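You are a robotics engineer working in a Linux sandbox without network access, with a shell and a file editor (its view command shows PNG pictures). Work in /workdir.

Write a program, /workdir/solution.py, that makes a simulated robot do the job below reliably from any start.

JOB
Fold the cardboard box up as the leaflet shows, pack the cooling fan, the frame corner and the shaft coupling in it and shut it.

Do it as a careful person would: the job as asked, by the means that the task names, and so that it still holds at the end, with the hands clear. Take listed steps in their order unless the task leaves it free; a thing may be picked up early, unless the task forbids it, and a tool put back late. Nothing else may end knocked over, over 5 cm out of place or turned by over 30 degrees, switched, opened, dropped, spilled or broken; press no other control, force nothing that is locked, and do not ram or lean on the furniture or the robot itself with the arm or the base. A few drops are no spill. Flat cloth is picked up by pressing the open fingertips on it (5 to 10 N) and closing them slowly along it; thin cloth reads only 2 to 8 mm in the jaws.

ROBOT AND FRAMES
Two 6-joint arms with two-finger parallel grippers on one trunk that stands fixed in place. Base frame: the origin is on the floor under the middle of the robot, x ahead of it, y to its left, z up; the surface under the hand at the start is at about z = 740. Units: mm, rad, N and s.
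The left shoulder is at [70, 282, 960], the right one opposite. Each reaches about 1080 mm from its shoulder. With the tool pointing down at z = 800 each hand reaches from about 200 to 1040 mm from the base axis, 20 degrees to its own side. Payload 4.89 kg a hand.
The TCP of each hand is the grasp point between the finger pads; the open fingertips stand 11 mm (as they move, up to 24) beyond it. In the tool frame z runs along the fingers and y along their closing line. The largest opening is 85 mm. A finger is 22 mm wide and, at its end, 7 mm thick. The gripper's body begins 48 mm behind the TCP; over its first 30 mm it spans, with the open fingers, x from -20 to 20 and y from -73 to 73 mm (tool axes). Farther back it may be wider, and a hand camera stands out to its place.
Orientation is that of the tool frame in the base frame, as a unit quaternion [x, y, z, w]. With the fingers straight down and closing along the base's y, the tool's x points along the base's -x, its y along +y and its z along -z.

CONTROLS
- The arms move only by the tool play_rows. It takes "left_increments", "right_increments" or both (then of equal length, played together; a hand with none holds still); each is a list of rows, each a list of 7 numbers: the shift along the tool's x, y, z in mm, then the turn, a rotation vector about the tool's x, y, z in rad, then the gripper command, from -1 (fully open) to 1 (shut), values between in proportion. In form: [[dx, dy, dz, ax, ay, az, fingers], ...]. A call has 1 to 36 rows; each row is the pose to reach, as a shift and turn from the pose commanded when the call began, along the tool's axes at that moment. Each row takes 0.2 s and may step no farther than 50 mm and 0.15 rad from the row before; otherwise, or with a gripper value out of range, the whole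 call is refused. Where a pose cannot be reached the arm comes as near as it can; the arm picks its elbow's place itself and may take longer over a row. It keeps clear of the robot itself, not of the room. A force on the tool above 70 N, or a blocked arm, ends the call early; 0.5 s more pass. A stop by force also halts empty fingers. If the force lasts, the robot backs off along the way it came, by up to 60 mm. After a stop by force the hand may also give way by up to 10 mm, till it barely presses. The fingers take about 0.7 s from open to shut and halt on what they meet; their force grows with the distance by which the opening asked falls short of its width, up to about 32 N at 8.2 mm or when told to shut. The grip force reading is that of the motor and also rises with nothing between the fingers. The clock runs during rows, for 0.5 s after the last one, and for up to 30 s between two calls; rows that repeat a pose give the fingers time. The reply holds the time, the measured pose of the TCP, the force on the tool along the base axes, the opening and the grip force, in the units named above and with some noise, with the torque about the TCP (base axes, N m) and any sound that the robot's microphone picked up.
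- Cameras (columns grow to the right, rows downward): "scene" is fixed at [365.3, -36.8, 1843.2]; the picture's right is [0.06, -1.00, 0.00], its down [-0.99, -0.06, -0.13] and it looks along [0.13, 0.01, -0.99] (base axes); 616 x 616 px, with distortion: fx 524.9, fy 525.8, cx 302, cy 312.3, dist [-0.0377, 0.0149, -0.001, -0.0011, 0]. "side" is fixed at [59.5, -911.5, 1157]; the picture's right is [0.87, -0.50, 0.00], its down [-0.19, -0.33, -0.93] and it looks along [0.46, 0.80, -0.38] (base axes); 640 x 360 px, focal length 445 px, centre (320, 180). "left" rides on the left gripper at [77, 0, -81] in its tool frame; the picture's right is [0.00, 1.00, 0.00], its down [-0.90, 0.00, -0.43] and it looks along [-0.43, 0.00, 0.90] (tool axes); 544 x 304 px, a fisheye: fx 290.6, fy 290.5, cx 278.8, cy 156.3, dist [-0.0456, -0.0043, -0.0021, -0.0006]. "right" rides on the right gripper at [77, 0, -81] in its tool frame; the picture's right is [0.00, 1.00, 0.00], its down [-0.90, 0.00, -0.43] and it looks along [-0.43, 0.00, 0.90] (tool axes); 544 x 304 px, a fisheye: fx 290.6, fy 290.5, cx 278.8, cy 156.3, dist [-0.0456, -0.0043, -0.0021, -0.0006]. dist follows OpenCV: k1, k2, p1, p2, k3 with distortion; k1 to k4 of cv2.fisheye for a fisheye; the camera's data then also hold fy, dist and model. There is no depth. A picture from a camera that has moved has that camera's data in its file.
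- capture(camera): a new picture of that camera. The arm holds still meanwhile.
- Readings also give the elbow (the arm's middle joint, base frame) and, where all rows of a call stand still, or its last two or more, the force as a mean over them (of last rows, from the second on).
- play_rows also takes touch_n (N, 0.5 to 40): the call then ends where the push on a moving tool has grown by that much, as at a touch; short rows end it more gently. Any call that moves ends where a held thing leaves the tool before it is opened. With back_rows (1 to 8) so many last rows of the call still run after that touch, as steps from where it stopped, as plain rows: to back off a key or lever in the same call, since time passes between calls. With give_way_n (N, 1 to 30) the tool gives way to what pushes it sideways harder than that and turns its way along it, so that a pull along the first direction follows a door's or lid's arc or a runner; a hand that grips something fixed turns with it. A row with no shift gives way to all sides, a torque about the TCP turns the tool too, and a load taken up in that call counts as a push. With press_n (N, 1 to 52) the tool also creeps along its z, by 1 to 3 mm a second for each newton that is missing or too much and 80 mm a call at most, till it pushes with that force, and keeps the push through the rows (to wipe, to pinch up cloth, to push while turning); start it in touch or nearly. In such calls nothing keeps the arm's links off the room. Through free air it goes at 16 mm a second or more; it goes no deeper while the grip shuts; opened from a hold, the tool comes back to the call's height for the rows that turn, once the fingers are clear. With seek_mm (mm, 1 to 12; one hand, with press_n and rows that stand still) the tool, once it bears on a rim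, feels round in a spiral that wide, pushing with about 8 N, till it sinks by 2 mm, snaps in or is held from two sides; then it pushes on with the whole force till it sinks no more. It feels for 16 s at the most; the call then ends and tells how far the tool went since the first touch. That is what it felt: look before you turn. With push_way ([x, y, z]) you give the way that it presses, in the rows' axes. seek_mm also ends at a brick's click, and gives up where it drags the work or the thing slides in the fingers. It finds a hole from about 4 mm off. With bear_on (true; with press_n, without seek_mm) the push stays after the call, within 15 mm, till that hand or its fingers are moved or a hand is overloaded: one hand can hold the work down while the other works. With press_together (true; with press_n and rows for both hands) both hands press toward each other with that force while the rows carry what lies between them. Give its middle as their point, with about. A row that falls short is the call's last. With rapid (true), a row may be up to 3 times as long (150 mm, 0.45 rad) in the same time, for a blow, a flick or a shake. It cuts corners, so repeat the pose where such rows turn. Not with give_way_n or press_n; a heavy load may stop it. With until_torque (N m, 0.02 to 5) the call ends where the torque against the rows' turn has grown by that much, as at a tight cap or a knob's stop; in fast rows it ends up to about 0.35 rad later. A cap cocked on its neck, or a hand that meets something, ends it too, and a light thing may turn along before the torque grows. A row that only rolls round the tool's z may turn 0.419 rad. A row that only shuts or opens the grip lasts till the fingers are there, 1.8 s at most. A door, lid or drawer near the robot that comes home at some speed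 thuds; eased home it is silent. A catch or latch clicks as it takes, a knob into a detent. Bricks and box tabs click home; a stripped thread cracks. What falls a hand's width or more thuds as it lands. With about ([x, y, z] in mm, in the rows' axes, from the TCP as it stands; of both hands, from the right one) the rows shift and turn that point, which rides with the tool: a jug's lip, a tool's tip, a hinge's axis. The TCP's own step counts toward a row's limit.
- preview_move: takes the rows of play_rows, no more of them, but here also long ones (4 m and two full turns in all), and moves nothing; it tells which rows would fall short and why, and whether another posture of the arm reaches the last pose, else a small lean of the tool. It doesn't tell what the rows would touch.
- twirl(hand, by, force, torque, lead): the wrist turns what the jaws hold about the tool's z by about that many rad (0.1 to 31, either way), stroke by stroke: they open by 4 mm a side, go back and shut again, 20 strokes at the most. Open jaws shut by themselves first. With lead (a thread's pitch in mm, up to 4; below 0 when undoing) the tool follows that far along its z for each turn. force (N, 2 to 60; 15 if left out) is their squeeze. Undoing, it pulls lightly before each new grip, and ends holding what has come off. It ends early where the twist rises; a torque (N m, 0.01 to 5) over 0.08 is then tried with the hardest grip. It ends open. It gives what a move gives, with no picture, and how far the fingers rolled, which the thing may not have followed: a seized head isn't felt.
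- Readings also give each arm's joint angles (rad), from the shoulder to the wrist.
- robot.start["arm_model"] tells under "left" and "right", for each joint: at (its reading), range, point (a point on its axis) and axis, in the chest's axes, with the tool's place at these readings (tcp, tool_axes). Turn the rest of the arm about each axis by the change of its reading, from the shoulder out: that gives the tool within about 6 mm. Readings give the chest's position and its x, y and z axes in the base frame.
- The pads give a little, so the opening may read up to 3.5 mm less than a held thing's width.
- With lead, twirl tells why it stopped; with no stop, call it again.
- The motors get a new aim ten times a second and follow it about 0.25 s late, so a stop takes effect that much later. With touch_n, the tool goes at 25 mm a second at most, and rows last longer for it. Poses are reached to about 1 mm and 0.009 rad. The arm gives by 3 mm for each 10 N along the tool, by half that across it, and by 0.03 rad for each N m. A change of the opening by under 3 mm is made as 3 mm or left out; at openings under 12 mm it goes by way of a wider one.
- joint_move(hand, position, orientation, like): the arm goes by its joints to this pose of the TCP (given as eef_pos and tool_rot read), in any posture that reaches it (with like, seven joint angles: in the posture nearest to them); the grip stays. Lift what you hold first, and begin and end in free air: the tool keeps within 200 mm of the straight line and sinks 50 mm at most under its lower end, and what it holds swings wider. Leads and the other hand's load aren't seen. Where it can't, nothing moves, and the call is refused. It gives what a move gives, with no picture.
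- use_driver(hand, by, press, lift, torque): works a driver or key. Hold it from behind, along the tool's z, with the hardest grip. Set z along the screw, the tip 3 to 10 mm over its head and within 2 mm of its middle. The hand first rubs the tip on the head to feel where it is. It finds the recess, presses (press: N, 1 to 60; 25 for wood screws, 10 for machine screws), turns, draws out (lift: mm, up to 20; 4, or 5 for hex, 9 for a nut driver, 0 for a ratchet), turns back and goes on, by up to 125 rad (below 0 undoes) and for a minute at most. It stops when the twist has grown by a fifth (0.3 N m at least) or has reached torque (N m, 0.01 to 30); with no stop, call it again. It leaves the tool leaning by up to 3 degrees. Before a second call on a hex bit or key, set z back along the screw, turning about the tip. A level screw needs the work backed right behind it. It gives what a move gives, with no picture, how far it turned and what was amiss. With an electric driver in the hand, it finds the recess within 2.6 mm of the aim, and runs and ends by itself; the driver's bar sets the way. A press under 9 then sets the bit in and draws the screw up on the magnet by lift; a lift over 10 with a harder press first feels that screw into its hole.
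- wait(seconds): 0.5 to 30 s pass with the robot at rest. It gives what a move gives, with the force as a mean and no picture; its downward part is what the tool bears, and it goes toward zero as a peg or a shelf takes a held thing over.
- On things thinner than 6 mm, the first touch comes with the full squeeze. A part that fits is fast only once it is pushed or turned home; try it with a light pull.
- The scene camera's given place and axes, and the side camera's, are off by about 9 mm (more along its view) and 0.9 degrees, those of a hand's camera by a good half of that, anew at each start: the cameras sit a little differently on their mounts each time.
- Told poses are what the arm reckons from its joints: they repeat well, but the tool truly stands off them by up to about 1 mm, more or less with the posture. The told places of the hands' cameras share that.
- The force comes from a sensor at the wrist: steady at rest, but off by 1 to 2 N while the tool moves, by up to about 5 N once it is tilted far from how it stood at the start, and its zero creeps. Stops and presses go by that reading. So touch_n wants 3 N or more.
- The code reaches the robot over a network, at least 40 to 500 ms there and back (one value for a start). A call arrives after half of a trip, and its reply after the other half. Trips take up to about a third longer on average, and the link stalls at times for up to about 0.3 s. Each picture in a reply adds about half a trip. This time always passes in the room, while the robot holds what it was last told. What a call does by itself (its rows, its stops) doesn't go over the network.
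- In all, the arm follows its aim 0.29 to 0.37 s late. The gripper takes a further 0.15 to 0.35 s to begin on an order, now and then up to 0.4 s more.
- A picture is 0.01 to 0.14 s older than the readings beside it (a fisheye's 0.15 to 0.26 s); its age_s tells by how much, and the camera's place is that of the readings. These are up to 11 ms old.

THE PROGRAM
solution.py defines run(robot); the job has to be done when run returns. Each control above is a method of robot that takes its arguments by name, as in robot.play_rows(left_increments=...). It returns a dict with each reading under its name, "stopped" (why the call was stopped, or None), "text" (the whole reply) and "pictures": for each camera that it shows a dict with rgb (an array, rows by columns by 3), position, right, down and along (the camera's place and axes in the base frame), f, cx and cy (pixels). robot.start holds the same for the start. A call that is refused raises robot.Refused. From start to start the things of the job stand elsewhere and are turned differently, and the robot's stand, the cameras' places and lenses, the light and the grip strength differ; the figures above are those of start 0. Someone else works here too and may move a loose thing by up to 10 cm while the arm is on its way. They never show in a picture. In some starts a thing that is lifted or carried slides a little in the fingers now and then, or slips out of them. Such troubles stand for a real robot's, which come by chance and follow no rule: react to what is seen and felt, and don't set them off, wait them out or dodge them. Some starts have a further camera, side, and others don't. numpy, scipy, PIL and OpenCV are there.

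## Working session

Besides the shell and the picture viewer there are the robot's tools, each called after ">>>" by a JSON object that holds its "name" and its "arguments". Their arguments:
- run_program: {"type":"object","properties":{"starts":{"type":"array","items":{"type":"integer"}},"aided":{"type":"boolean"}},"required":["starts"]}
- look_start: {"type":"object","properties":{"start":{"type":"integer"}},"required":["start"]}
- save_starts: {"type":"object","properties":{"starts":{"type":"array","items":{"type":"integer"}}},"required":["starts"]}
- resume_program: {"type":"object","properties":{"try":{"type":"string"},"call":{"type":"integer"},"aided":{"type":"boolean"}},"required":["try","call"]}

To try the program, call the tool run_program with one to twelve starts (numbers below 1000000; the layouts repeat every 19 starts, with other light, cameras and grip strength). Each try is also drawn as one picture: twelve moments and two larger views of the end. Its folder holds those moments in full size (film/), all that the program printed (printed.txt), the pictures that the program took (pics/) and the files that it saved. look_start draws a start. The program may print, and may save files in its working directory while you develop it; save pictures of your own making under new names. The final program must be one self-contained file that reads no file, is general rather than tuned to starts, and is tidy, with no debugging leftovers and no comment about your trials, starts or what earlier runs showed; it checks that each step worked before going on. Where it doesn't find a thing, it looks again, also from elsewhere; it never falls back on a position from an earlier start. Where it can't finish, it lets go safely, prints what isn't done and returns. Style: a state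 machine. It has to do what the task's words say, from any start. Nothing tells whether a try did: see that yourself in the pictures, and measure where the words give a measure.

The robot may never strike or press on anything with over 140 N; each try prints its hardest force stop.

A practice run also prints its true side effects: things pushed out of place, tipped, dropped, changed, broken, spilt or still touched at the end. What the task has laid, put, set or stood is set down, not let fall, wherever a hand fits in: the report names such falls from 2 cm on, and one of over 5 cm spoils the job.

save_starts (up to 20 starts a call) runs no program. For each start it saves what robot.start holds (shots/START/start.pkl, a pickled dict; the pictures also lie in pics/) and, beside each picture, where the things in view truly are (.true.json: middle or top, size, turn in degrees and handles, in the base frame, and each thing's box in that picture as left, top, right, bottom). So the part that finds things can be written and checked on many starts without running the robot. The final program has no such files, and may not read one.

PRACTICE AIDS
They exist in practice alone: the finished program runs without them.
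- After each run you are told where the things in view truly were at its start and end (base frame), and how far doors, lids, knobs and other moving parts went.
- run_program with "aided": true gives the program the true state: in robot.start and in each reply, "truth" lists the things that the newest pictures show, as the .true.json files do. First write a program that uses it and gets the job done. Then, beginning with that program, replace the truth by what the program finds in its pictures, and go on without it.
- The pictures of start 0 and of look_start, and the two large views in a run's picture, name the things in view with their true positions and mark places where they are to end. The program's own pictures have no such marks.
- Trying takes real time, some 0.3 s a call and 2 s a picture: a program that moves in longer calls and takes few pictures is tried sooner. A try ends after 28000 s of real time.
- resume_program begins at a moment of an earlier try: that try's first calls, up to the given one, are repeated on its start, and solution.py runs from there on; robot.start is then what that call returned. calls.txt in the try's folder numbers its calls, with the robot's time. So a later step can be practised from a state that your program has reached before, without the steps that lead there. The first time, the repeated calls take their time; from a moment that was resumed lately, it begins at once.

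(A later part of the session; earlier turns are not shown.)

>>> {"name": "run_program", "arguments": {"starts": [5,9,8], "aided": true}}

```text
start 5: the program ran to its end; ended at 506 s after 193 calls; force stops 1, the hardest at 70 N; side effects: none; picture: runs/027_start5/film.png
truly, at the start (base frame, mm): cardboard box middle [472.0, -186.0, 741.0], turned 174.0 degrees; cooling fan middle [669.0, 101.0, 758.0], turned -134.0 degrees; cardboard box inside top [472.0, -188.0, 743.0], turned 174.0 degrees; frame corner middle [613.0, 166.0, 762.0], turned -148.0 degrees; shaft coupling middle [558.0, 231.0, 763.0], turned -140.0 degrees; cardboard box left back ear middle [584.0, -307.0, 741.0], turned to 0.0 degrees (shut 90.0, open 0.0); cardboard box leaflet middle [812.0, -261.0, 873.0], turned -103.0 degrees; cardboard box left side middle [596.0, -200.0, 741.0], turned to 0.0 degrees (shut 90.0, open 0.0); cardboard box left lid wing middle [561.0, -414.0, 741.0], turned to 0.0 degrees (shut 90.0, open 0.0); cardboard box back wall middle [460.0, -294.0, 741.0], turned to -0.0 degrees (shut 90.0, open 0.0); spares board middle [613.0, 166.0, 744.0], turned -140.0 degrees; cardboard box lid middle [449.0, -398.0, 741.0], turned to 0.0 degrees (shut 90.0, open 0.0); cardboard box left front ear middle [608.0, -93.0, 741.0], turned to -0.0 degrees (shut 90.0, open 0.0); cardboard box lid flap middle [437.0, -497.0, 741.0], turned to 0.0 degrees (shut 90.0, open 0.0); cardboard box front wall middle [485.0, -77.0, 741.0], turned to -0.0 degrees (shut 90.0, open 0.0); cardboard box right back ear middle [337.0, -279.0, 741.0], turned to 0.0 degrees (shut 90.0, open 0.0)
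truly, at the end (base frame, mm): cardboard box middle [489.0, -261.0, 741.0], turned -180.0 degrees; cooling fan middle [669.0, 101.0, 758.0], turned -134.0 degrees; cardboard box inside top [489.0, -263.0, 743.0], turned -180.0 degrees; frame corner middle [613.0, 166.0, 762.0], turned -148.0 degrees; shaft coupling middle [558.0, 231.0, 763.0], turned -140.0 degrees; cardboard box inner wall middle [488.0, -167.0, 802.0], turned to 71.0 degrees (shut 90.0, open 0.0); cardboard box wall top middle [488.0, -143.0, 787.0], turned to 32.7 degrees (shut 90.0, open 0.0); cardboard box right front ear middle [417.0, -181.0, 773.0], turned to 85.7 degrees (shut 90.0, open 0.0); cardboard box front wall middle [488.0, -162.0, 762.0], turned to 49.1 degrees (shut 90.0, open 0.0); cardboard box right back ear middle [417.0, -342.0, 773.0], turned to 84.9 degrees (shut 90.0, open 0.0); cardboard box left front ear middle [559.0, -181.0, 773.0], turned to 85.6 degrees (shut 90.0, open 0.0); cardboard box lid middle [489.0, -475.0, 742.0], turned to -0.3 degrees (shut 90.0, open 0.0); cardboard box right side middle [388.0, -262.0, 769.0], turned to 81.7 degrees (shut 90.0, open 0.0); cardboard box right lid wing middle [376.0, -478.0, 742.0], turned to 0.0 degrees (shut 90.0, open 0.0); cardboard box back wall middle [489.0, -371.0, 742.0], turned to 0.2 degrees (shut 90.0, open 0.0); cardboard box left back ear middle [560.0, -342.0, 773.0], turned to 84.5 degrees (shut 90.0, open 0.0)
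truly, parts that move: cardboard box left back ear turns from 90 (shut) to 0 (open) degrees: 0 at the start, -31.5 to 156.8 on the way, 84.5 at the end; cardboard box left side turns from 90 (shut) to 0 (open) degrees: 0 at the start, 0 to 90.2 on the way, 82.2 at the end; cardboard box left lid wing turns from 90 (shut) to 0 (open) degrees: 0 at the start, 0 to 0 on the way, 0 at the end; cardboard box back wall turns from 90 (shut) to 0 (open) degrees: -0 at the start, -1.8 to 0.5 on the way, 0.2 at the end; cardboard box lid turns from 90 (shut) to 0 (open) degrees: 0 at the start, -0.8 to 0 on the way, -0.3 at the end; cardboard box left front ear turns from 90 (shut) to 0 (open) degrees: -0 at the start, -31.5 to 156.2 on the way, 85.6 at the end; cardboard box lid flap turns from 90 (shut) to 0 (open) degrees: 0 at the start, 0 to 0.2 on the way, 0.2 at the end; cardboard box front wall turns from 90 (shut) to 0 (open) degrees: -0 at the start, -0 to 90.6 on the way, 49.1 at the end

start 9: the program ran to its end; ended at 423 s after 202 calls; force stops 0; side effects: none; picture: runs/027_start9/film.png
truly, at the start (base frame, mm): cardboard box middle [420.0, -55.0, 741.0], turned -179.0 degrees; cooling fan middle [543.0, 267.0, 758.0], turned -118.0 degrees; cardboard box inside top [420.0, -57.0, 743.0], turned -179.0 degrees; frame corner middle [472.0, 315.0, 762.0], turned -132.0 degrees; shaft coupling middle [402.0, 363.0, 763.0], turned -124.0 degrees; cardboard box leaflet middle [707.0, -160.0, 873.0], turned -89.0 degrees; cardboard box left side middle [544.0, -52.0, 741.0], turned to 0.0 degrees (shut 90.0, open 0.0); cardboard box left front ear middle [541.0, 56.0, 741.0], turned to -0.0 degrees (shut 90.0, open 0.0); cardboard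 box left back ear middle [547.0, -160.0, 741.0], turned to 0.0 degrees (shut 90.0, open 0.0); spares board middle [472.0, 315.0, 744.0], turned -124.0 degrees; cardboard box front wall middle [417.0, 54.0, 741.0], turned to -0.0 degrees (shut 90.0, open 0.0); cardboard box wall top middle [416.0, 85.0, 741.0], turned to -0.0 degrees (shut 90.0, open 0.0); cardboard box inner wall middle [415.0, 115.0, 741.0], turned to -0.0 degrees (shut 90.0, open 0.0); cardboard box back wall middle [423.0, -164.0, 741.0], turned to -0.0 degrees (shut 90.0, open 0.0); cardboard box left lid wing middle [539.0, -269.0, 741.0], turned to 0.0 degrees (shut 90.0, open 0.0); cardboard box right side middle [296.0, -58.0, 741.0], turned to 0.0 degrees (shut 90.0, open 0.0)
truly, at the end (base frame, mm): cardboard box middle [455.0, -217.0, 741.0], turned -180.0 degrees; cooling fan middle [543.0, 267.0, 758.0], turned -118.0 degrees; cardboard box inside top [455.0, -219.0, 743.0], turned -180.0 degrees; frame corner middle [472.0, 315.0, 762.0], turned -132.0 degrees; shaft coupling middle [402.0, 363.0, 763.0], turned -124.0 degrees; cardboard box inner wall middle [454.0, -126.0, 799.0], turned to 64.6 degrees (shut 90.0, open 0.0); cardboard box wall top middle [454.0, -100.0, 787.0], turned to 46.0 degrees (shut 90.0, open 0.0); cardboard box right front ear middle [383.0, -136.0, 773.0], turned to 84.9 degrees (shut 90.0, open 0.0); cardboard box front wall middle [454.0, -118.0, 763.0], turned to 50.3 degrees (shut 90.0, open 0.0); cardboard box right back ear middle [383.0, -298.0, 773.0], turned to 84.5 degrees (shut 90.0, open 0.0); cardboard box left front ear middle [525.0, -136.0, 773.0], turned to 84.6 degrees (shut 90.0, open 0.0); cardboard box lid middle [455.0, -430.0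, 742.0], turned to -0.2 degrees (shut 90.0, open 0.0); cardboard box right side middle [354.0, -217.0, 769.0], turned to 82.4 degrees (shut 90.0, open 0.0); cardboard box right lid wing middle [341.0, -434.0, 742.0], turned to 0.1 degrees (shut 90.0, open 0.0); cardboard box back wall middle [455.0, -326.0, 742.0], turned to 0.1 degrees (shut 90.0, open 0.0); cardboard box left back ear middle [526.0, -298.0, 773.0], turned to 84.5 degrees (shut 90.0, open 0.0)
truly, parts that move: cardboard box left side turns from 90 (shut) to 0 (open) degrees: 0 at the start, 0 to 90.2 on the way, 82.6 at the end; cardboard box left front ear turns from 90 (shut) to 0 (open) degrees: -0 at the start, -32.3 to 156.7 on the way, 84.6 at the end; cardboard box left back ear turns from 90 (shut) to 0 (open) degrees: 0 at the start, -32.3 to 156.9 on the way, 84.5 at the end; cardboard box front wall turns from 90 (shut) to 0 (open) degrees: -0 at the start, -0 to 90.1 on the way, 50.3 at the end; cardboard box wall top turns from 90 (shut) to 0 (open) degrees: -0 at the start, -0 to 86.6 on the way, 46 at the end; cardboard box inner wall turns from 90 (shut) to 0 (open) degrees: -0 at the start, -0 to 114.2 on the way, 64.6 at the end; cardboard box back wall turns from 90 (shut) to 0 (open) degrees: -0 at the start, -0.1 to 1.5 on the way, 0.1 at the end; cardboard box left lid wing turns from 90 (shut) to 0 (open) degrees: 0 at the start, 0 to 0.2 on the way, 0.2 at the end

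start 8: the program ran to its end; ended at 130 s after 83 calls; force stops 0; side effects: none; picture: runs/027_start8/film.png
truly, at the start (base frame, mm): cardboard box middle [431.0, -305.0, 741.0], turned -145.0 degrees; cooling fan middle [339.0, 105.0, 758.0], turned 86.0 degrees; cardboard box inside top [432.0, -306.0, 743.0], turned -145.0 degrees; frame corner middle [422.0, 89.0, 762.0], turned 72.0 degrees; shaft coupling middle [506.0, 74.0, 763.0], turned 80.0 degrees; cardboard box left lid wing middle [647.0, -418.0, 741.0], turned to 0.0 degrees (shut 90.0, open 0.0); cardboard box lid middle [552.0, -480.0, 741.0], turned to 0.0 degrees (shut 90.0, open 0.0); cardboard box lid flap middle [609.0, -562.0, 741.0], turned to 0.0 degrees (shut 90.0, open 0.0); cardboard box left back ear middle [594.0, -323.0, 741.0], turned to 0.0 degrees (shut 90.0, open 0.0); cardboard box back wall middle [493.0, -395.0, 741.0], turned to -0.0 degrees (shut 90.0, open 0.0); cardboard box leaflet middle [797.0, -274.0, 873.0], turned -92.0 degrees; cardboard box right lid wing middle [461.0, -547.0, 741.0], turned to 0.0 degrees (shut 90.0, open 0.0); spares board middle [422.0, 89.0, 744.0], turned 80.0 degrees; cardboard box right back ear middle [390.0, -464.0, 741.0], turned to 0.0 degrees (shut 90.0, open 0.0); cardboard box left side middle [533.0, -234.0, 741.0], turned to 0.0 degrees (shut 90.0, open 0.0); cardboard box left front ear middle [471.0, -146.0, 741.0], turned to -0.0 degrees (shut 90.0, open 0.0)
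truly, at the end (base frame, mm): cardboard box middle [430.0, -306.0, 741.0], turned -146.0 degrees; cooling fan middle [339.0, 105.0, 758.0], turned 86.0 degrees; cardboard box inside top [431.0, -307.0, 743.0], turned -146.0 degrees; frame corner middle [422.0, 89.0, 762.0], turned 72.0 degrees; shaft coupling middle [506.0, 74.0, 763.0], turned 80.0 degrees; cardboard box left side middle [514.0, -249.0, 769.0], turned to 81.2 degrees (shut 90.0, open 0.0); cardboard box left back ear middle [584.0, -325.0, 766.0], turned to -31.3 degrees (shut 90.0, open 0.0); cardboard box back wall middle [492.0, -396.0, 742.0], turned to 0.0 degrees (shut 90.0, open 0.0); cardboard box left front ear middle [467.0, -155.0, 766.0], turned to -31.4 degrees (shut 90.0, open 0.0); cardboard box front wall middle [369.0, -216.0, 742.0], turned to 0.1 degrees (shut 90.0, open 0.0); cardboard box wall top middle [351.0, -190.0, 742.0], turned to -0.0 degrees (shut 90.0, open 0.0); cardboard box left lid wing middle [646.0, -420.0, 742.0], turned to 0.0 degrees (shut 90.0, open 0.0); cardboard box lid middle [551.0, -482.0, 742.0], turned to -0.0 degrees (shut 90.0, open 0.0); cardboard box inner wall middle [334.0, -165.0, 742.0], turned to -0.0 degrees (shut 90.0, open 0.0); cardboard box right side middle [328.0, -376.0, 742.0], turned to 0.1 degrees (shut 90.0, open 0.0); cardboard box right back ear middle [389.0, -465.0, 742.0], turned to 0.1 degrees (shut 90.0, open 0.0)
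truly, parts that move: cardboard box left lid wing turns from 90 (shut) to 0 (open) degrees: 0 at the start, 0 to 0 on the way, 0 at the end; cardboard box lid turns from 90 (shut) to 0 (open) degrees: 0 at the start, -0.1 to 0 on the way, -0 at the end; cardboard box lid flap turns from 90 (shut) to 0 (open) degrees: 0 at the start, 0 to 0 on the way, 0 at the end; cardboard box left back ear turns from 90 (shut) to 0 (open) degrees: 0 at the start, -31.3 to 0 on the way, -31.3 at the end; cardboard box back wall turns from 90 (shut) to 0 (open) degrees: -0 at the start, -0 to 0.1 on the way, 0 at the end; cardboard box right lid wing turns from 90 (shut) to 0 (open) degrees: 0 at the start, 0 to 0 on the way, -0 at the end; cardboard box right back ear turns from 90 (shut) to 0 (open) degrees: 0 at the start, 0 to 0.1 on the way, 0.1 at the end; cardboard box left side turns from 90 (shut) to 0 (open) degrees: 0 at the start, 0 to 81.2 on the way, 81.2 at the end
```

```bash
cd /workdir; grep -v "^    #\|sight" runs/027_start8/log.txt | cut -c1-200 | head -24; echo; grep -v "^    #\|sight" runs/027_start5/log.txt | cut -c1-220 | head -40
```

```text
== SURVEY #0 0s pics 0 
  #11 14s fit l+r+l+r+l+r q1.00 [100. 100.  99.  98. 100. 100.] [ 430.6 -304.5   34.5] moved [-1.4  3.5 -1.5] err [-0.4  0.5 -0.5]   0.3s
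== FAR_SIDE #11 14s pics 7 
  #17 26s fit r q0.99 [99.] [ 430.9 -304.5   34.5] moved [ 0.3  0.  -0.1] err [-0.1  0.5 -0.5]   0.0s
  #27 53s fit r q0.95 [95.] [ 430.8 -305.6   34.2] moved [-0.2 -1.1 -0.2] err [-0.2  0.4  0.2]   0.0s
== NEAR_SIDE #27 53s pics 9 
  #31 58s fit l+r q0.94 [91. 97.] [ 430.7 -305.2   34.2] moved [-0.   0.4  0. ] err [0.7 0.8 0.2]   0.1s
  plan NEAR_SIDE from [ 430.7 -305.2   34.2] margin [-75.] to [ 530.  -335.2    0. ] work [17.] body [29.5] 1 previews 1.2s
NEAR_SIDE: a pose is out of reach
  #39 71s fit l+r q0.88 [93. 81.] [ 430.5 -305.    34.3] moved [-0.2  0.2  0.1] err [0.5 1.  0.3]   0.1s
== NEAR_SIDE #39 71s pics 13 
  #42 74s fit l+r q0.95 [92. 98.] [ 430.6 -305.4   34.3] moved [ 0.1 -0.4 -0. ] err [0.6 0.6 0.3]   0.1s
  plan NEAR_SIDE from [ 430.6 -305.4   34.3] margin [-75.1] to [ 530.  -335.4    0. ] work [16.9] body [29.5] 1 previews 1.2s
NEAR_SIDE: a pose is out of reach
  #50 86s fit l+r q0.82 [89. 74.] [ 430.7 -305.    34.3] moved [0.1 0.4 0. ] err [0.7 1.  0.3] {'far front ear': -29}  0.1s
== NEAR_SIDE #50 86s pics 17 
  #53 87s fit l+r q0.84 [91. 76.] [ 430.7 -305.5   34.3] moved [ 0.  -0.5 -0. ] err [0.7 0.5 0.3]   0.1s
  plan NEAR_SIDE from [ 430.7 -305.5   34.3] margin [-75.] to [ 530.  -325.5    0. ] work [21.1] body [28.] 1 previews 1.3s
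NEAR_SIDE: a pose is out of reach
  #61 98s fit l+r q0.84 [91. 77.] [ 430.8 -305.    34.3] moved [0.1 0.5 0. ] err [0.8 1.  0.3]   0.1s
== NEAR_SIDE #61 98s pics 21 
  #64 101s fit l+r q0.95 [92. 98.] [ 430.7 -305.2   34.3] moved [-0.1 -0.2 -0. ] err [0.7 0.8 0.3]   0.1s
  plan NEAR_SIDE from [ 430.7 -305.2   34.3] margin [-75.] to [ 530.  -315.2    0. ] work [25.7] body [28.] 1 previews 1.5s
NEAR_SIDE: a pose is out of reach

== SURVEY #0 0s pics 0 
  #11 17s fit l+r+l+r+l+r q1.00 [100. 100. 100. 100. 100. 100.] [ 472.9 -186.2   -6.6] moved [ 0.9  1.8 -0.6] err [ 0.9 -0.2 -0.6]   0.3s
== FAR_SIDE #11 17s pics 7 
  #17 32s fit r q0.99 [99.] [ 473.1 -186.2   -6.6] moved [ 0.2  0.  -0.1] err [ 0.1 -0.2 -0.6]   0.0s
  #27 65s fit r q0.97 [97.] [ 473.5 -186.7   -6.9] moved [ 0.3 -0.4 -0.2] err [ 0.5 -0.7  0.1]   0.0s
== NEAR_SIDE #27 65s pics 9 
  #31 70s fit l+r q0.97 [96. 98.] [ 473.4 -186.5   -6.8] moved [-0.1  0.1  0. ] err [ 0.4 -0.5  0.2]   0.1s
  plan NEAR_SIDE from [ 473.4 -186.5   -6.8] margin [-5.1] to [ 510.  -296.5    0. ] work [18.3] body [29.9] 1 previews 1.2s
  #41 97s fit l+r q0.97 [94. 99.] [ 512.9 -296.    -0.5] moved [ 2.9  0.5 -0.5] err [ 0.9 -1.  -0.5]   0.1s
  #46 110s fit l q0.88 [88.] [ 512.9 -296.    -0.5] moved [0. 0. 0.] err [ 0.9 -1.  -0.5]   0.0s
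  #56 142s fit l q0.69 [69.] [ 515.6 -297.5   -1.2] moved [ 2.7 -1.5 -0.7] err [-0.4 -0.5 -0.2]   0.1s
  #56 142s fit l q0.69 [69.] [ 515.6 -297.5   -1.2] moved [ 2.7 -1.5 -0.7] err [-0.4 -0.5 -0.2]   0.1s
== BACK_EARS #56 142s pics 15 
  #64 161s fit r q0.78 [78.] [ 515.  -297.6   -1.2] moved [-0.6 -0.1  0. ] err [ 0.  -0.6 -0.2] {'near side': 88}  0.1s
  #76 208s fit r q0.73 [73.] [ 515.3 -298.6   -1.3] moved [ 0.3 -1.  -0.1] err [-0.7 -0.6 -0.3]   0.1s
  #76 208s fit r q0.73 [73.] [ 515.3 -298.6   -1.3] moved [ 0.3 -1.  -0.1] err [-0.7 -0.6 -0.3]   0.1s
== FRONT_EARS #76 208s pics 17 
  #84 226s fit l q0.74 [74.] [ 515.5 -298.    -1.4] moved [ 0.1  0.5 -0. ] err [ 0.5 -0.  -0.4] {'near side': 85}  0.1s
  #84 226s fit l q0.54 [54.] [ 513.6 -298.1   -1.2] moved [-1.7 -3.6  0.1] err [-1.4 -0.1 -0.2] {'near side': 92}  0.1s
  #96 272s fit l q0.68 [68.] [ 515.5 -299.2   -1.5] moved [ 0.1 -1.2 -0.1] err [-0.5 -0.2 -0.5] {'near side': 85}  0.1s
  #96 272s fit l q0.68 [68.] [ 515.5 -299.2   -1.5] moved [ 0.1 -1.2 -0.1] err [-0.5 -0.2 -0.5] {'near side': 85}  0.1s
== FRONT_WALL #96 272s pics 19 
  #99 276s fit l q0.77 [77.] [ 515.9 -299.2   -1.4] moved [ 0.3 -0.   0. ] err [-0.1 -0.2 -0.4] {'near side': 84}  0.1s
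  #109 303s fit l q0.73 [73.] [ 515.2 -301.5   -1.1] moved [-0.6 -2.3  0.4] err [-0.8 -1.5 -0.1] {'near side': 87}  0.1s
  #109 303s fit l q0.73 [73.] [ 515.2 -301.5   -1.1] moved [-0.6 -2.3  0.4] err [-0.8 -1.5 -0.1] {'near side': 87}  0.1s
== INNER_WALL #109 303s pics 21 
INNER_WALL: stopped in row 16 (right hand): the force on the tool passed its limit at 70 N (the readings are from after the stop); the commanded pose is now the measured one
  #119 334s fit l+r q0.73 [73. 74.] [ 516.7 -306.3   -0.9] moved [ 1.4 -4.8  0.2] err [-1.3 -0.3  0.1] {'near side': 86, 'rim': 31, 'inner': 11}  0.1s
  #119 334s fit l+r q0.70 [68. 72.] [ 516.1 -306.3   -0.8] moved [ 0.8 -0.8  0.3] err [-1.9 -0.3  0.2] {'near side': 86}  0.2s
== INNER_WALL #119 334s pics 23 
  #125 348s fit l q0.66 [66.] [ 515.9 -306.1   -0.9] moved [-0.7  0.2  0. ] err [-2.1 -0.1  0.1] {'near side': 86, 'rim': 31, 'inner': 11}  0.1s
  #125 348s fit l q0.61 [61.] [ 514.3 -306.1   -0.7] moved [-2.4 -3.8  0.3] err [-3.7 -0.1  0.3] {'far side': 81, 'near side': 90, 'inner': 10}  0.1s
INNER_WALL: the doubled front wall is not in the left hand
  #133 373s fit l+r q0.06 [ 2. 10.] [ 507.1 -304.5   -1.9] moved [-8.8  1.6 -1. ] err [ 19.1 -44.5  -1.9] {'front': 57, 'rim': 38, 'inner': 16}  0.2s
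  #133 373s fit l+r q0.79 [71. 88.] [ 487.3 -261.2   -0. ] moved [ 7.3 -3.1 -2.1] err [-0.7 -1.2 -0. ] {'near side': 86}  0.2s
  #136 377s fit l+r q0.69 [61. 76.] [ 486.6 -260.8    0.1] moved [-0.7  0.4  0.1] err [-1.4 -0.8  0.1] {'near side': 86}  0.1s
  #136 377s fit l+r q0.69 [61. 76.] [ 486.6 -260.8    0.1] moved [-0.7  0.4  0.1] err [-1.4 -0.8  0.1] {'near side': 86}  0.1s
== INNER_WALL #136 377s pics 28 
  #142 390s fit l q0.71 [71.] [ 485.6 -261.2    0.1] moved [-1.1 -0.4  0. ] err [-2.4 -1.2  0.1] {'near side': 87, 'front': 50, 'rim': 32}  0.1s
  #142 390s fit l q0.68 [68.] [ 484.3 -261.3    0.2] moved [-2.3 -4.5  0.2] err [-3.7 -1.3  0.2] {'far side': 82, 'near side': 90, 'front': 50}  0.1s
```

```bash
cd /workdir && awk '/== FRONT_WALL/{f=1} f' runs/027_start5/log.txt | cut -c1-250 | head -32;  awk '/== INNER_WALL/{f=1} f' runs/027_start9/log.txt | cut -c1-250 | head -12
```

```text
== FRONT_WALL #96 272s pics 19 
    #98 276s R [  0.4 -45.6   3.6] F[-3.7  3.9 38.9] w0  
  #99 276s fit l q0.77 [77.] [ 515.9 -299.2   -1.4] moved [ 0.3 -0.   0. ] err [-0.1 -0.2 -0.4] {'near side': 84}  0.1s
    #100 280s L [ -0.6 192.4  62. ] F[ 0.6 -0.1  0.8] w30  
    #101 282s L [ -0.2 191.5  10.2] F[ 0.7 -0.5  0.7] w30  
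    #102 285s L [ -0.4 190.9   3.2] F[ 0.4 -0.1  0.5] w30 stopped in row 7 (left hand): touch 
    #103 287s L [  0.9 179.8   2.7] F[ 0.6 15.1  1.7] w32  
    #104 289s L [  0.7 162.7  44.7] F[2.  8.7 3.6] w31  {'wall top': 26, 'inner wall': 19}
    #105 291s L [  0.8 187.1  28. ] F[ 0.9 -0.6  0.4] w30  {'wall top': 8, 'inner wall': 4}
    #106 294s L [  0.6 177.3   7.7] F[1.4 1.5 0.3] w30  
    #107 301s L [ -0.5 107.3 170. ] F[ 0.1 -0.1  0.4] w30  {'front wall': 46, 'wall top': 23, 'inner wall': 7}
    #108 303s L [-39.5 120.2 222.4] F[ 0.5 -0.3 -0.2] w85  
  #109 303s fit l q0.73 [73.] [ 515.2 -301.5   -1.1] moved [-0.6 -2.3  0.4] err [-0.8 -1.5 -0.1] {'near side': 87}  0.1s
  #109 303s fit l q0.73 [73.] [ 515.2 -301.5   -1.1] moved [-0.6 -2.3  0.4] err [-0.8 -1.5 -0.1] {'near side': 87}  0.1s
== INNER_WALL #109 303s pics 21 
    #111 307s L [ -0.8 180.9 137.9] F[ 0.8 -0.3  0.7] w60  
    #112 315s L [ 1.1 67.1 33.8] F[-3.3  6.  23.6] w44  {'left side': 85, 'left front ear': 90, 'front wall': 89, 'wall top': 37, 'inner wall': 106, 'right front ear': 90, 'right side': 85}
    #113 319s L [ 1.  71.6 19.9] F[0.  3.3 3.1] w34 stopped in row 11 (left hand): the held thing left the tool; the commanded pose is now the measured one {'left side': 88, 'wall top': 57, 'inner wall': 120, 'right side': 88}
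    #114 321s L [ 1.6 78.7 19.1] F[-1.7  9.  14.8] w9  {'wall top': 59}
    #115 326s L [ 2.2 77.5 59. ] F[2.7 0.7 1.8] w30 stopped in row 16 (right hand): the force on the tool passed its limit at 70 N (the readings are from after the stop); the commanded pose is now the measured one {'left side': 84, 'left front ear': 
INNER_WALL: stopped in row 16 (right hand): the force on the tool passed its limit at 70 N (the readings are from after the stop); the commanded pose is now the measured one
    #116 331s L [  0.6  77.8 104.9] F[ 0.  -0.1  0.1] w31 R [  1.1 -57.8 127.7] F[-1.4  1.  -0.2] w26  {'left side': 82, 'left front ear': 86, 'front wall': 43, 'wall top': 32, 'inner wall': 70, 'right front ear': 86}
    #117 334s L [-40.5 120.1 222.1] F[ 0.3  0.  -0.2] w85 R [ -39.8 -189.7  222.3] F[-0.6  0.3  0.2] w85  
  #119 334s fit l+r q0.73 [73. 74.] [ 516.7 -306.3   -0.9] moved [ 1.4 -4.8  0.2] err [-1.3 -0.3  0.1] {'near side': 86, 'rim': 31, 'inner': 11}  0.1s
  #119 334s fit l+r q0.70 [68. 72.] [ 516.1 -306.3   -0.8] moved [ 0.8 -0.8  0.3] err [-1.9 -0.3  0.2] {'near side': 86}  0.2s
== INNER_WALL #119 334s pics 23 
    #121 340s R [  0.1 -53.9  81.8] F[-0.9  0.9  0.2] w0  
    #122 343s R [ -0.1 -44.4  16. ] F[-1.2  0.7  0.2] w0  
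    #123 345s R [  0.2 -44.3   4.9] F[-1.5  0.8  1.9] w0 stopped in row 8 (right hand): touch 
    #124 348s R [  0.2 -44.4   3.7] F[-6.8  5.5 39.6] w0  
  #125 348s fit l q0.66 [66.] [ 515.9 -306.1   -0.9] moved [-0.7  0.2  0. ] err [-2.1 -0.1  0.1] {'near side': 86, 'rim': 31, 'inner': 11}  0.1s
  #125 348s fit l q0.61 [61.] [ 514.3 -306.1   -0.7] moved [-2.4 -3.8  0.3] err [-3.7 -0.1  0.3] {'far side': 81, 'near side': 90, 'inner': 10}  0.1s
== INNER_WALL #121 282s pics 25 
    #123 285s L [  0.  180.7 137.3] F[-0.1 -0.6  0.6] w60  
    #124 292s L [ 0.  67.7 32.7] F[-1.2  0.9  0.6] w32 stopped in row 27 (left hand): the held thing left the tool; the commanded pose is now the measured one {'left side': 88, 'left front ear': 90, 'front wall': 89, 'wall top': 79, 'inner wall': 62,
    #125 293s L [ 0.3 67.5 19.4] F[-0.4 -0.8  3.2] w32  {'wall top': 87}
    #126 297s L [-0.1 78.   8.3] F[ 4.1 -6.1 -6.7] w9  {'wall top': 66, 'inner wall': 114}
    #127 302s L [-0.4 78.5 99.3] F[-0.1  0.4 -0.3] w30  {'left side': 83, 'left front ear': 85, 'front wall': 51, 'wall top': 46, 'inner wall': 65, 'right side': 82, 'right front ear': 85}
    #128 303s L [ 0.1 76.6 72.9] F[-0.3 -0.   0.2] w0  
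    #129 305s L [ 0.5 76.2 65.3] F[-0.4 -0.   1.1] w0 stopped in row 7 (left hand): touch 
    #130 307s L [ 0.9 75.5 64.4] F[ 0.4 -0.6  9. ] w0  
    #131 310s L [ 0.7 74.3 57.4] F[-5.   2.3 32.4] w0  {'left side': 90, 'left front ear': 92, 'inner wall': 74, 'right side': 90, 'right front ear': 93}
    #132 311s L [-0.7 79.1 75.2] F[-0.6 -0.6 -1.6] w0  {'left side': 83, 'left front ear': 85, 'inner wall': 65, 'right side': 82, 'right front ear': 85}
    #133 313s L [53.4 77.  71.7] F[-0.1 -0.1 -0.2] w0  
```

```bash
cd /workdir && for f in e2 e3 e4 e5; do echo "## $f"; cat dev/$f.py; done | cut -c1-260; grep -l "click" runs/0*/log.txt
```

```text
## e2
def run(robot):
    A=Arms(robot); A.setbox(472.5,-186.2,-6.5)
    near=Panel(A,'left','right side',-XX,96.5,55.5,YY*20,CROSS['left'])
    far=Panel(A,'right','left side',XX,96.5,55.5,-YY*20,CROSS['right'])
    A.play(right=[([0,-60,200],DOWN,0),([0,-50,30],holdR('right'),0),([0,-50,10],None,0,2)],left=[([-100,150,200],CROSS['left'],30),near.pose(62,110,8)],step=45)
    press(A,'right'); A.show('held')
    near.crease(); near.fold(165)
    A.setbox(*truthbox(A))
    A.play(left=[([-60,80,100],holdR('left',15)@rot('z',45),0),([0,50,90],holdR('left'),0),([0,50,10],None,0,3)],right=[([0,-50,40],None,0),([60,-80,100],holdR('right',20),30),far.pose(62,100,8)],step=40)
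    press(A,'left'); A.show('held')
    far.crease(); far.fold(165)
    A.go('left',[0,50,8]); press(A,'left',20)
    A.cap('scene'); A.setbox(*truthbox(A)); A.show('sides done')
    ear(A,'right',1,-1); ear(A,'right',-1,-1)
    A.cap('side')
    A.play(right=[([-30,-80,100],holdR('right',15),0),([0,-45,90],holdR('right'),0),([0,-45,10],None,0,3)],left=[([0,50,40],None,0),([30,100,100],holdR('left',20),45),([100,110,100],CROSS['left'],45)],step=40)
    press(A,'right',20); A.setbox(*truthbox(A)); A.show('held')
    ear(A,'left',1,1); ear(A,'left',-1,1)
    A.play(left=[([0,200,100],DOWN,30)])
    A.cap('scene','side','left'); A.show('end')
## e3
def run(robot):
    A=Arms(robot); A.setbox(470.3,-186,-6.3)
    press(A,'right',40); A.show('held')
    front_up(A); A.cap('left','right','side')
    front_down(A)
## e4
def run(robot):
    A=Arms(robot); A.setbox(470.8,-186.8,-6.3); h='left'
    A.w[h]=32; A.w['right']=0; A.p[h]=A.o+A.B@np.array([0,68,18.])+ZZ*tipz(32); A.R[h]=A.B@DOWN
    A.play(**{h:[([0,66,6],DOWN,34,3),([0,71,7],DOWN,0,1),([0,78,13],DOWN,0,7),STILL]}); A.show('pinch')
    A.play(**{h:[([0,78,6],DOWN,0,4),STILL]}); A.show('down')
    A.play(**{h:[([0,78.2,8],DOWN,30,3),STILL]}); A.show('open')
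    A.play(**{h:[([0,78.2,100],DOWN,30,3),STILL]}); A.show('up'); A.sync(h)
    A.cap('left')
    A.setbox(*truthbox(A))
    near=Panel(A,'left','',-XX,92,42,-YY*230,CROSS['left'])
    far=Panel(A,'right','',XX,92,42,-YY*230,CROSS['right'])
    flap=Panel(A,'right','',-YY,289.8,46,XX*35,DOWN)
    A.play(right=[([0,-50,30],None,0,2),([0,-70,100],None,0,2),([30,-270,60],None,0),([30,-270,22],None,0,2),STILL],left=[STILL,STILL,([-120,-100,110],CROSS['left'],30),near.pose(50,90,8)],step=45); A.sync('right')
    A.go('right',[30,-270,9],n=2); press(A,'right'); A.cap('left'); A.show('held')
    near.crease(amax=36); near.fold(176,r=33)
    swap(A,'left',[-8,-170,3],holdR('left',42),'right',[([80,-290,100],holdR('right',15)@rot('z',-45),30),far.pose(50,90,8)])
    A.cap('right'); A.setbox(*truthbox(A))
    far.crease(amax=36); far.fold(176,r=33)
    A.play(right=[([50,-300,90],DOWN,30),flap.pose(54,90,8)])
    A.cap('right')
    flap.crease(amax=35); flap.fold(176,r=37)
    A.cap('right','left','side','scene'); A.show('end')
## e5
def run(robot):
    A=Arms(robot); A.setbox(471,-188,-6.2); h='left'; A.w['right']=0
    A.play(left=[([0,77,80],DOWN,0,4),([0,77,64],DOWN,0,3),STILL]); A.show('above')
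    for n in (8,16,25,35,45):
        r=A.go(h,None,n=8,press_n=n,push_way=way(A,h,-ZZ)); A.show(f'press {n}')
        print({k:t['now'] for k,t in A.T.items() if 'wall' in k})
    A.go(h,[0,77,80],n=3); A.go(h,None,n=3); A.show('off'); A.sync(h)
    print({k:t['now'] for k,t in A.T.items() if 'wall' in k})
    A.cap('right')
runs/016_start5/log.txt
runs/027_start5/log.txt
runs/027_start9/log.txt
```

```bash
cd /workdir && for r in 013 014 015 016; do echo "## $r"; head -22 runs/${r}_start5/log.txt | cut -c1-300; done
```

```text
## 013
#1 145s held L [ -0.6 198.8  93.1] F[ 0.3 -0.4  0.5] w30 R [  0.5 -45.7   4.1] F[-7.6  2.4 40.2] w0 {'left back ear': 85.6, 'right back ear': 86.0, 'left side': 86.2, 'right side': 86.1, 'right front ear': 86.7, 'left front ear': 85.1} ([470.0, -186.0, 741.0], 174.0, 0)
   >> stopped in row 5 (left hand): touch
#4 152s pre L [  0.5 179.4   2.9] F[ 0.3 13.3  0.5] w32 R [  0.9 -46.1   4.1] F[-7.3  1.4 39.9] w0 {} ([471.0, -186.0, 741.0], 174.0, 0)
#5 154s lifted edge 58.6 L [  0.6 163.2  43.8] F[1.  8.7 3.3] w31 R [  1.3 -46.6   3.8] F[-6.3  0.1 39.4] w0 {'inner wall': 17.7, 'wall top': 25.4, 'front wall': 1.2} ([471.0, -187.0, 741.0], 174.0, 0)
#6 157s back L [ -0.1 187.1   8.7] F[1.4 0.2 0.5] w30 R [  1.3 -46.6   3.8] F[-6.5 -0.2 40. ] w0 {'inner wall': 3.3, 'wall top': 7.9, 'front wall': -0.0} ([471.0, -187.0, 741.0], 174.0, 0)
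#7 160s chain 1 L [ -0.1 166.3  40.7] F[0.9 2.8 0.2] w30 R [  1.4 -46.7   3.8] F[-6.3  0.1 40. ] w0 {'inner wall': 10.4, 'wall top': 18.3, 'front wall': 8.7} ([471.0, -187.0, 741.0], 174.0, 0)
#8 163s chain up L [-0.4 63.7 99.4] F[0.5 1.7 0.4] w30 R [  1.5 -46.7   3.8] F[-5.7  0.6 39.8] w0 {'front wall': 79.5, 'left side': 85.4, 'right front ear': 88.2, 'left front ear': 88.2} ([471.0, -187.0, 741.0], 174.0, 0)
#9 165s chain over L [-0.1 22.6 71. ] F[1.3 2.4 3.7] w30 R [  1.6 -46.7   3.8] F[-5.7  0.6 39.8] w0 {'inner wall': 17.5, 'wall top': 56.3, 'front wall': 90.7, 'right front ear': 93.9, 'left front ear': 94.2} ([471.0, -187.0, 741.0], 174.0, 0)
#10 168s released L [ -0.5 101.6 125.9] F[ 0.3 -0.3  0.1] w30 R [  1.7 -46.7   3.8] F[-5.7  0.1 39.8] w0 {'inner wall': 5.9, 'wall top': 26.9, 'front wall': 46.6, 'left front ear': 85.1, 'right front ear': 86.7} ([471.0, -187.0, 741.0], 174.0, 0)
#14 174s peg 1 L [-0.5 92.2 68.9] F[2.2 1.3 1.7] w60 R [  1.8 -46.8   3.8] F[-5.1  0.5 39.7] w0 {'wall top': 38.4, 'inner wall': 8.6, 'front wall': 89.0, 'right front ear': 89.6, 'left front ear': 90.1} ([471.0, -187.0, 741.0], 174.0, 0)
#15 176s peg 2 L [ 0.1 75.4 56.6] F[1.3 1.5 5. ] w61 R [  1.8 -46.8   3.8] F[-5.   0.  39.6] w0 {'wall top': 58.4, 'inner wall': 14.2, 'front wall': 90.7, 'left front ear': 95.3, 'right front ear': 94.9} ([471.0, -187.0, 741.0], 174.0, 0)
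#16 178s peg 3 L [-0.1 64.  55.2] F[1.4 7.7 2.1] w36 R [  1.9 -46.8   3.8] F[-5.1 -0.5 39.7] w0 {'wall top': 73.2, 'right front ear': 97.8, 'left front ear': 97.7, 'left side': 86.4} ([471.0, -187.0, 741.0], 174.0, 0)
#17 181s peg 4 L [ 0.4 65.1 21.9] F[1.3 6.8 6.7] w34 R [  1.9 -46.9   3.8] F[-4.7 -0.5 39.1] w0 {'inner wall': 59.4, 'wall top': 85.4, 'left front ear': 92.7, 'right front ear': 92.7, 'left side': 88.9, 'right side': 88.9} ([471.0, -187.0, 741.0], 174.0, 0)
#20 185s peg 5 L [ 0.3 71.5 19.3] F[-0.4 -1.8  6.9] w22 R [  1.9 -46.9   4. ] F[-4.5 -0.3 39.1] w0 {'inner wall': 68.0, 'wall top': 93.5, 'front wall': 88.9, 'left front ear': 89.5, 'right front ear': 89.5} ([471.0, -187.0, 741.0], 174.0, 0)
#21 188s peg 6 L [ 0.1 72.5 19.9] F[ 1.6 -0.1 11.1] w20 R [  1.9 -46.9   4. ] F[-4.5 -0.4 39.1] w0 {'wall top': 88.5, 'inner wall': 75.1} ([471.0, -187.0, 741.0], 174.0, 0)
#22 191s open L [ 0.1 73.1 16. ] F[-0.5 -1.3  2.3] w41 R [  2.  -46.9   4. ] F[-4.5  0.1 39.4] w0 {'inner wall': 69.1, 'front wall': 88.2, 'wall top': 84.4} ([471.0, -187.0, 741.0], 174.0, 0)
## 014
#0 181s start L [-0.3 65.7 22. ] F[1.3 6.8 6.7] w34 R [  1.2 -46.4   3.7] F[-4.7 -0.5 39.1] w0 {'inner wall': 59.4, 'wall top': 85.4, 'front wall': 90.5, 'left front ear': 92.7, 'left back ear': 85.6, 'right front ear': 92.7, 'right back ear': 85.9, 'left side': 88.9, 'right side': 88.9} ([471.0, -1
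#1 184s low L [ 0.4 65.2 11.1] F[-0.6 12.3 10.1] w34 R [  1.2 -46.5   3.7] F[-4.5 -0.9 38.7] w0 {'inner wall': 61.6, 'wall top': 89.2} ([471.0, -187.0, 741.0], 174.0, 0)
#2 187s pinch L [ 0.1 77.5 11.6] F[ 3.2  9.5 -3.3] w10 R [  1.4 -46.7   3.7] F[-5.1 -2.  39.5] w0 {'inner wall': 109.5, 'wall top': 70.6, 'left front ear': 89.8, 'right front ear': 89.8} ([471.0, -187.0, 741.0], 174.0, 0)
#4 192s open L [-0.6 74.6 14.5] F[ 0.  -0.1  0.1] w30 R [  1.4 -46.8   3.7] F[-4.6 -1.6 39.2] w0 {'inner wall': 106.7, 'front wall': 89.8, 'wall top': 72.2} ([471.0, -188.0, 741.0], 174.0, 0)
#5 194s up L [-1.1 74.9 91.2] F[0.2 0.1 0.4] w30 R [  1.4 -46.8   3.7] F[-4.5 -1.4 39.3] w0 {} ([471.0, -188.0, 741.0], 174.0, 0)
## 015
#1 186s pinch L [-0.3 77.7 11.9] F[ 3.8  9.4 -5.1] w10 R [  1.4 -46.7   3.7] F[-4.7 -2.1 39.7] w0 {'inner wall': 109.1, 'front wall': 90.0, 'wall top': 71.0, 'left front ear': 89.6, 'right front ear': 89.6, 'left back ear': 85.6, 'right back ear': 85.9, 'left side': 88.4, 'right side': 88.4} ([471.0
#2 188s down L [-0.2 77.4 11.9] F[-1.2 14.2 11.8] w10 R [  1.4 -46.9   3.6] F[-4.1 -2.6 38.6] w0 {} ([471.0, -188.0, 741.0], 174.0, 0)
#3 193s open L [-0.9 74.3  8.6] F[0.3 0.1 0.8] w30 R [  1.5 -46.9   3.7] F[-4.3 -1.9 39. ] w0 {'inner wall': 106.6, 'wall top': 72.4} ([471.0, -188.0, 741.0], 174.0, 0)
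#4 195s up L [ -0.7  75.1 100.6] F[ 0.9 -0.2  0. ] w30 R [  1.5 -46.9   3.7] F[-4.2 -1.9 39. ] w0 {} ([471.0, -188.0, 741.0], 174.0, 0)
   >> left hand out of reach, approached as far as the arm can: row 22 (row 22: the arm would meet the other arm; short by 31.0 mm and 0.035 rad)
   >> right hand out of reach, approached as far as the arm can: row 1 (row 1: the arm would meet the robot's body; short by 0.0 mm and 0.0 rad)
#9 205s held L [-126.8 -198.8   97.5] F[ 0.6 -0.2 -0.2] w30 R [  29.8 -269.1   11.9] F[-1.1  0.4  0.7] w0 {} ([471.0, -188.0, 741.0], 174.0, 0)
   >> the right upper arm leant on something, up to 6 N | stopped in row 1 (right hand): the arm was blocked (upper arm on the other arm); the commanded pose is now the measured one
   >> the right upper arm leant on something, up to 6 N | stopped in row 4 (right hand): the arm was blocked (hand on something outside); the commanded pose is now the measured one
   >> left hand out of reach, approached as far as the arm can: row 1 (row 1: the arm would meet the robot's body; short by 25.0 mm and 0.035 rad) | the right upper arm leant on something, up to 5 N | stopped in row 1 (right hand): the arm was blocked (upper arm on the other arm); the commanded pose
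#12 209s pre L [-127.  -198.7   94.3] F[ 0.5 -0.2  0.3] w30 R [  30.  -269.     3.9] F[-4.4  4.1 24.2] w0 {} ([471.0, -188.0, 742.0], 174.0, 0)
   >> left hand out of reach, approached as far as the arm can: row 1 (row 1: the arm would meet the other arm; short by 32.0 mm and 0.035 rad) | the right upper arm leant on something, up to 5 N
#13 211s lifted edge 55.2 L [-127.  -198.7   94.3] F[ 0.6 -0.   0.4] w30 R [  30.1 -269.1    3.9] F[-4.3  4.1 24.3] w0 {} ([471.0, -188.0, 742.0], 174.0, 0)
   >> left hand out of reach, approached as far as the arm can: row 1 (row 1: the arm would meet the other arm; short by 34.0 mm and 0.035 rad) | the right upper arm leant on something, up to 5 N
#14 212s back L [-127.  -198.7   94.3] F[ 0.6 -0.3  0.4] w30 R [  30.1 -269.1    3.9] F[-4.3  4.  24.5] w0 {} ([471.0, -188.0, 742.0], 174.0, 0)
   >> left hand out of reach, approached as far as the arm can: row 1 (row 1: the arm would meet the other arm; short by 16.0 mm and 0.122 rad) | the right upper arm leant on something, up to 5 N
#15 213s at 90 L [-127.  -198.7   94.3] F[0.4 0.  0.3] w30 R [  30.1 -269.1    3.9] F[-4.2  3.9 24.4] w0 {} ([471.0, -188.0, 742.0], 174.0, 0)
   >> the right upper arm leant on something, up to 5 N
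#16 218s at 176 L [ -44.3 -229.4    5.9] F[0.4 0.  0.1] w30 R [  30.2 -269.2    3.9] F[-4.   3.6 24.8] w0 {} ([471.0, -188.0, 742.0], 174.0, 0)
#17 221s off L [ -92.3 -229.4   89.8] F[ 0.3  0.  -0.2] w30 R [  30.3 -269.2    3.9] F[-3.9  3.8 24.6] w0 {} ([471.0, -188.0, 742.0], 174.0, 0)
#19 229s held L [  -7.7 -170.1    5.7] F[-6.2  6.2 43.5] w0 R [ 126.7 -229.4   77.1] F[-0.8  0.2  0.2] w30 {} ([471.0, -189.0, 742.0], 174.0, 0)
   >> stopped in row 5 (right hand): touch
## 016
#1 198s above L [ 0.6 77.2 64.5] F[-0.1 -0.4  0.6] w0 R [  1.1 -45.7   3.7] F[-3.8 -1.7 39.2] w0 {'wall top': 72.5, 'inner wall': 106.5, 'front wall': 89.8, 'left back ear': 85.6, 'right back ear': 85.9, 'left front ear': 89.6, 'right front ear': 89.6, 'left side': 88.4, 'right side': 88.4} ([471.0,
   >> heard: click, click
#2 201s press 8 L [-0.3 76.7 58.6] F[-2.7  0.   8.5] w0 R [  1.2 -45.7   3.7] F[-3.8 -1.5 38.4] w0 {'wall top': 80.8, 'inner wall': 98.4} ([471.0, -188.0, 741.0], 174.0, 0)
{'back wall': 0.3, 'wall top': 80.8, 'inner wall': 98.4, 'front wall': 89.6}
#3 204s press 16 L [-0.3 76.4 58.4] F[-3.4 -0.4 15.4] w0 R [  1.2 -45.7   3.7] F[-3.2 -1.5 38.1] w0 {} ([471.0, -188.0, 741.0], 174.0, 0)
{'back wall': 0.3, 'wall top': 80.9, 'inner wall': 98.3, 'front wall': 89.9}
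#4 206s press 25 L [ 0.3 75.5 57.9] F[-5.4  0.4 25.2] w0 R [  1.3 -45.7   3.7] F[-2.8 -1.5 37.7] w0 {'wall top': 84.9, 'inner wall': 94.3, 'front wall': 90.5, 'left front ear': 90.7, 'right front ear': 90.7} ([471.0, -188.0, 741.0], 174.0, 0)
{'back wall': 0.3, 'wall top': 84.9, 'inner wall': 94.3, 'front wall': 90.5}
#5 209s press 35 L [ 0.4 75.1 57.2] F[-7.4  2.  34. ] w0 R [  1.4 -45.7   3.7] F[-2.9 -1.7 40.6] w0 {'wall top': 89.9, 'inner wall': 89.3, 'left side': 89.3, 'right side': 89.3} ([472.0, -188.0, 741.0], 174.0, 0)
{'back wall': 0.3, 'wall top': 89.9, 'inner wall': 89.3, 'front wall': 90.5}
#6 212s press 45 L [ 0.6 75.1 56.8] F[-9.4  3.6 44. ] w0 R [  1.5 -45.7   3.7] F[-2.3 -1.7 39.8] w0 {'wall top': 93.6, 'inner wall': 85.6} ([472.0, -188.0, 741.0], 174.0, 0)
{'back wall': 0.3, 'wall top': 93.6, 'inner wall': 85.6, 'front wall': 90.5}
#8 216s off L [-0.9 78.9 59.3] F[ 0.8 -0.1  0. ] w0 R [  1.5 -45.7   3.7] F[-3.8 -1.4 42. ] w0 {'front wall': 89.5, 'right front ear': 89.6, 'left front ear': 89.6} ([472.0, -188.0, 741.0], 174.0, 0)
{'back wall': 0.3, 'wall top': 94.0, 'inner wall': 85.3, 'front wall': 89.5}
```

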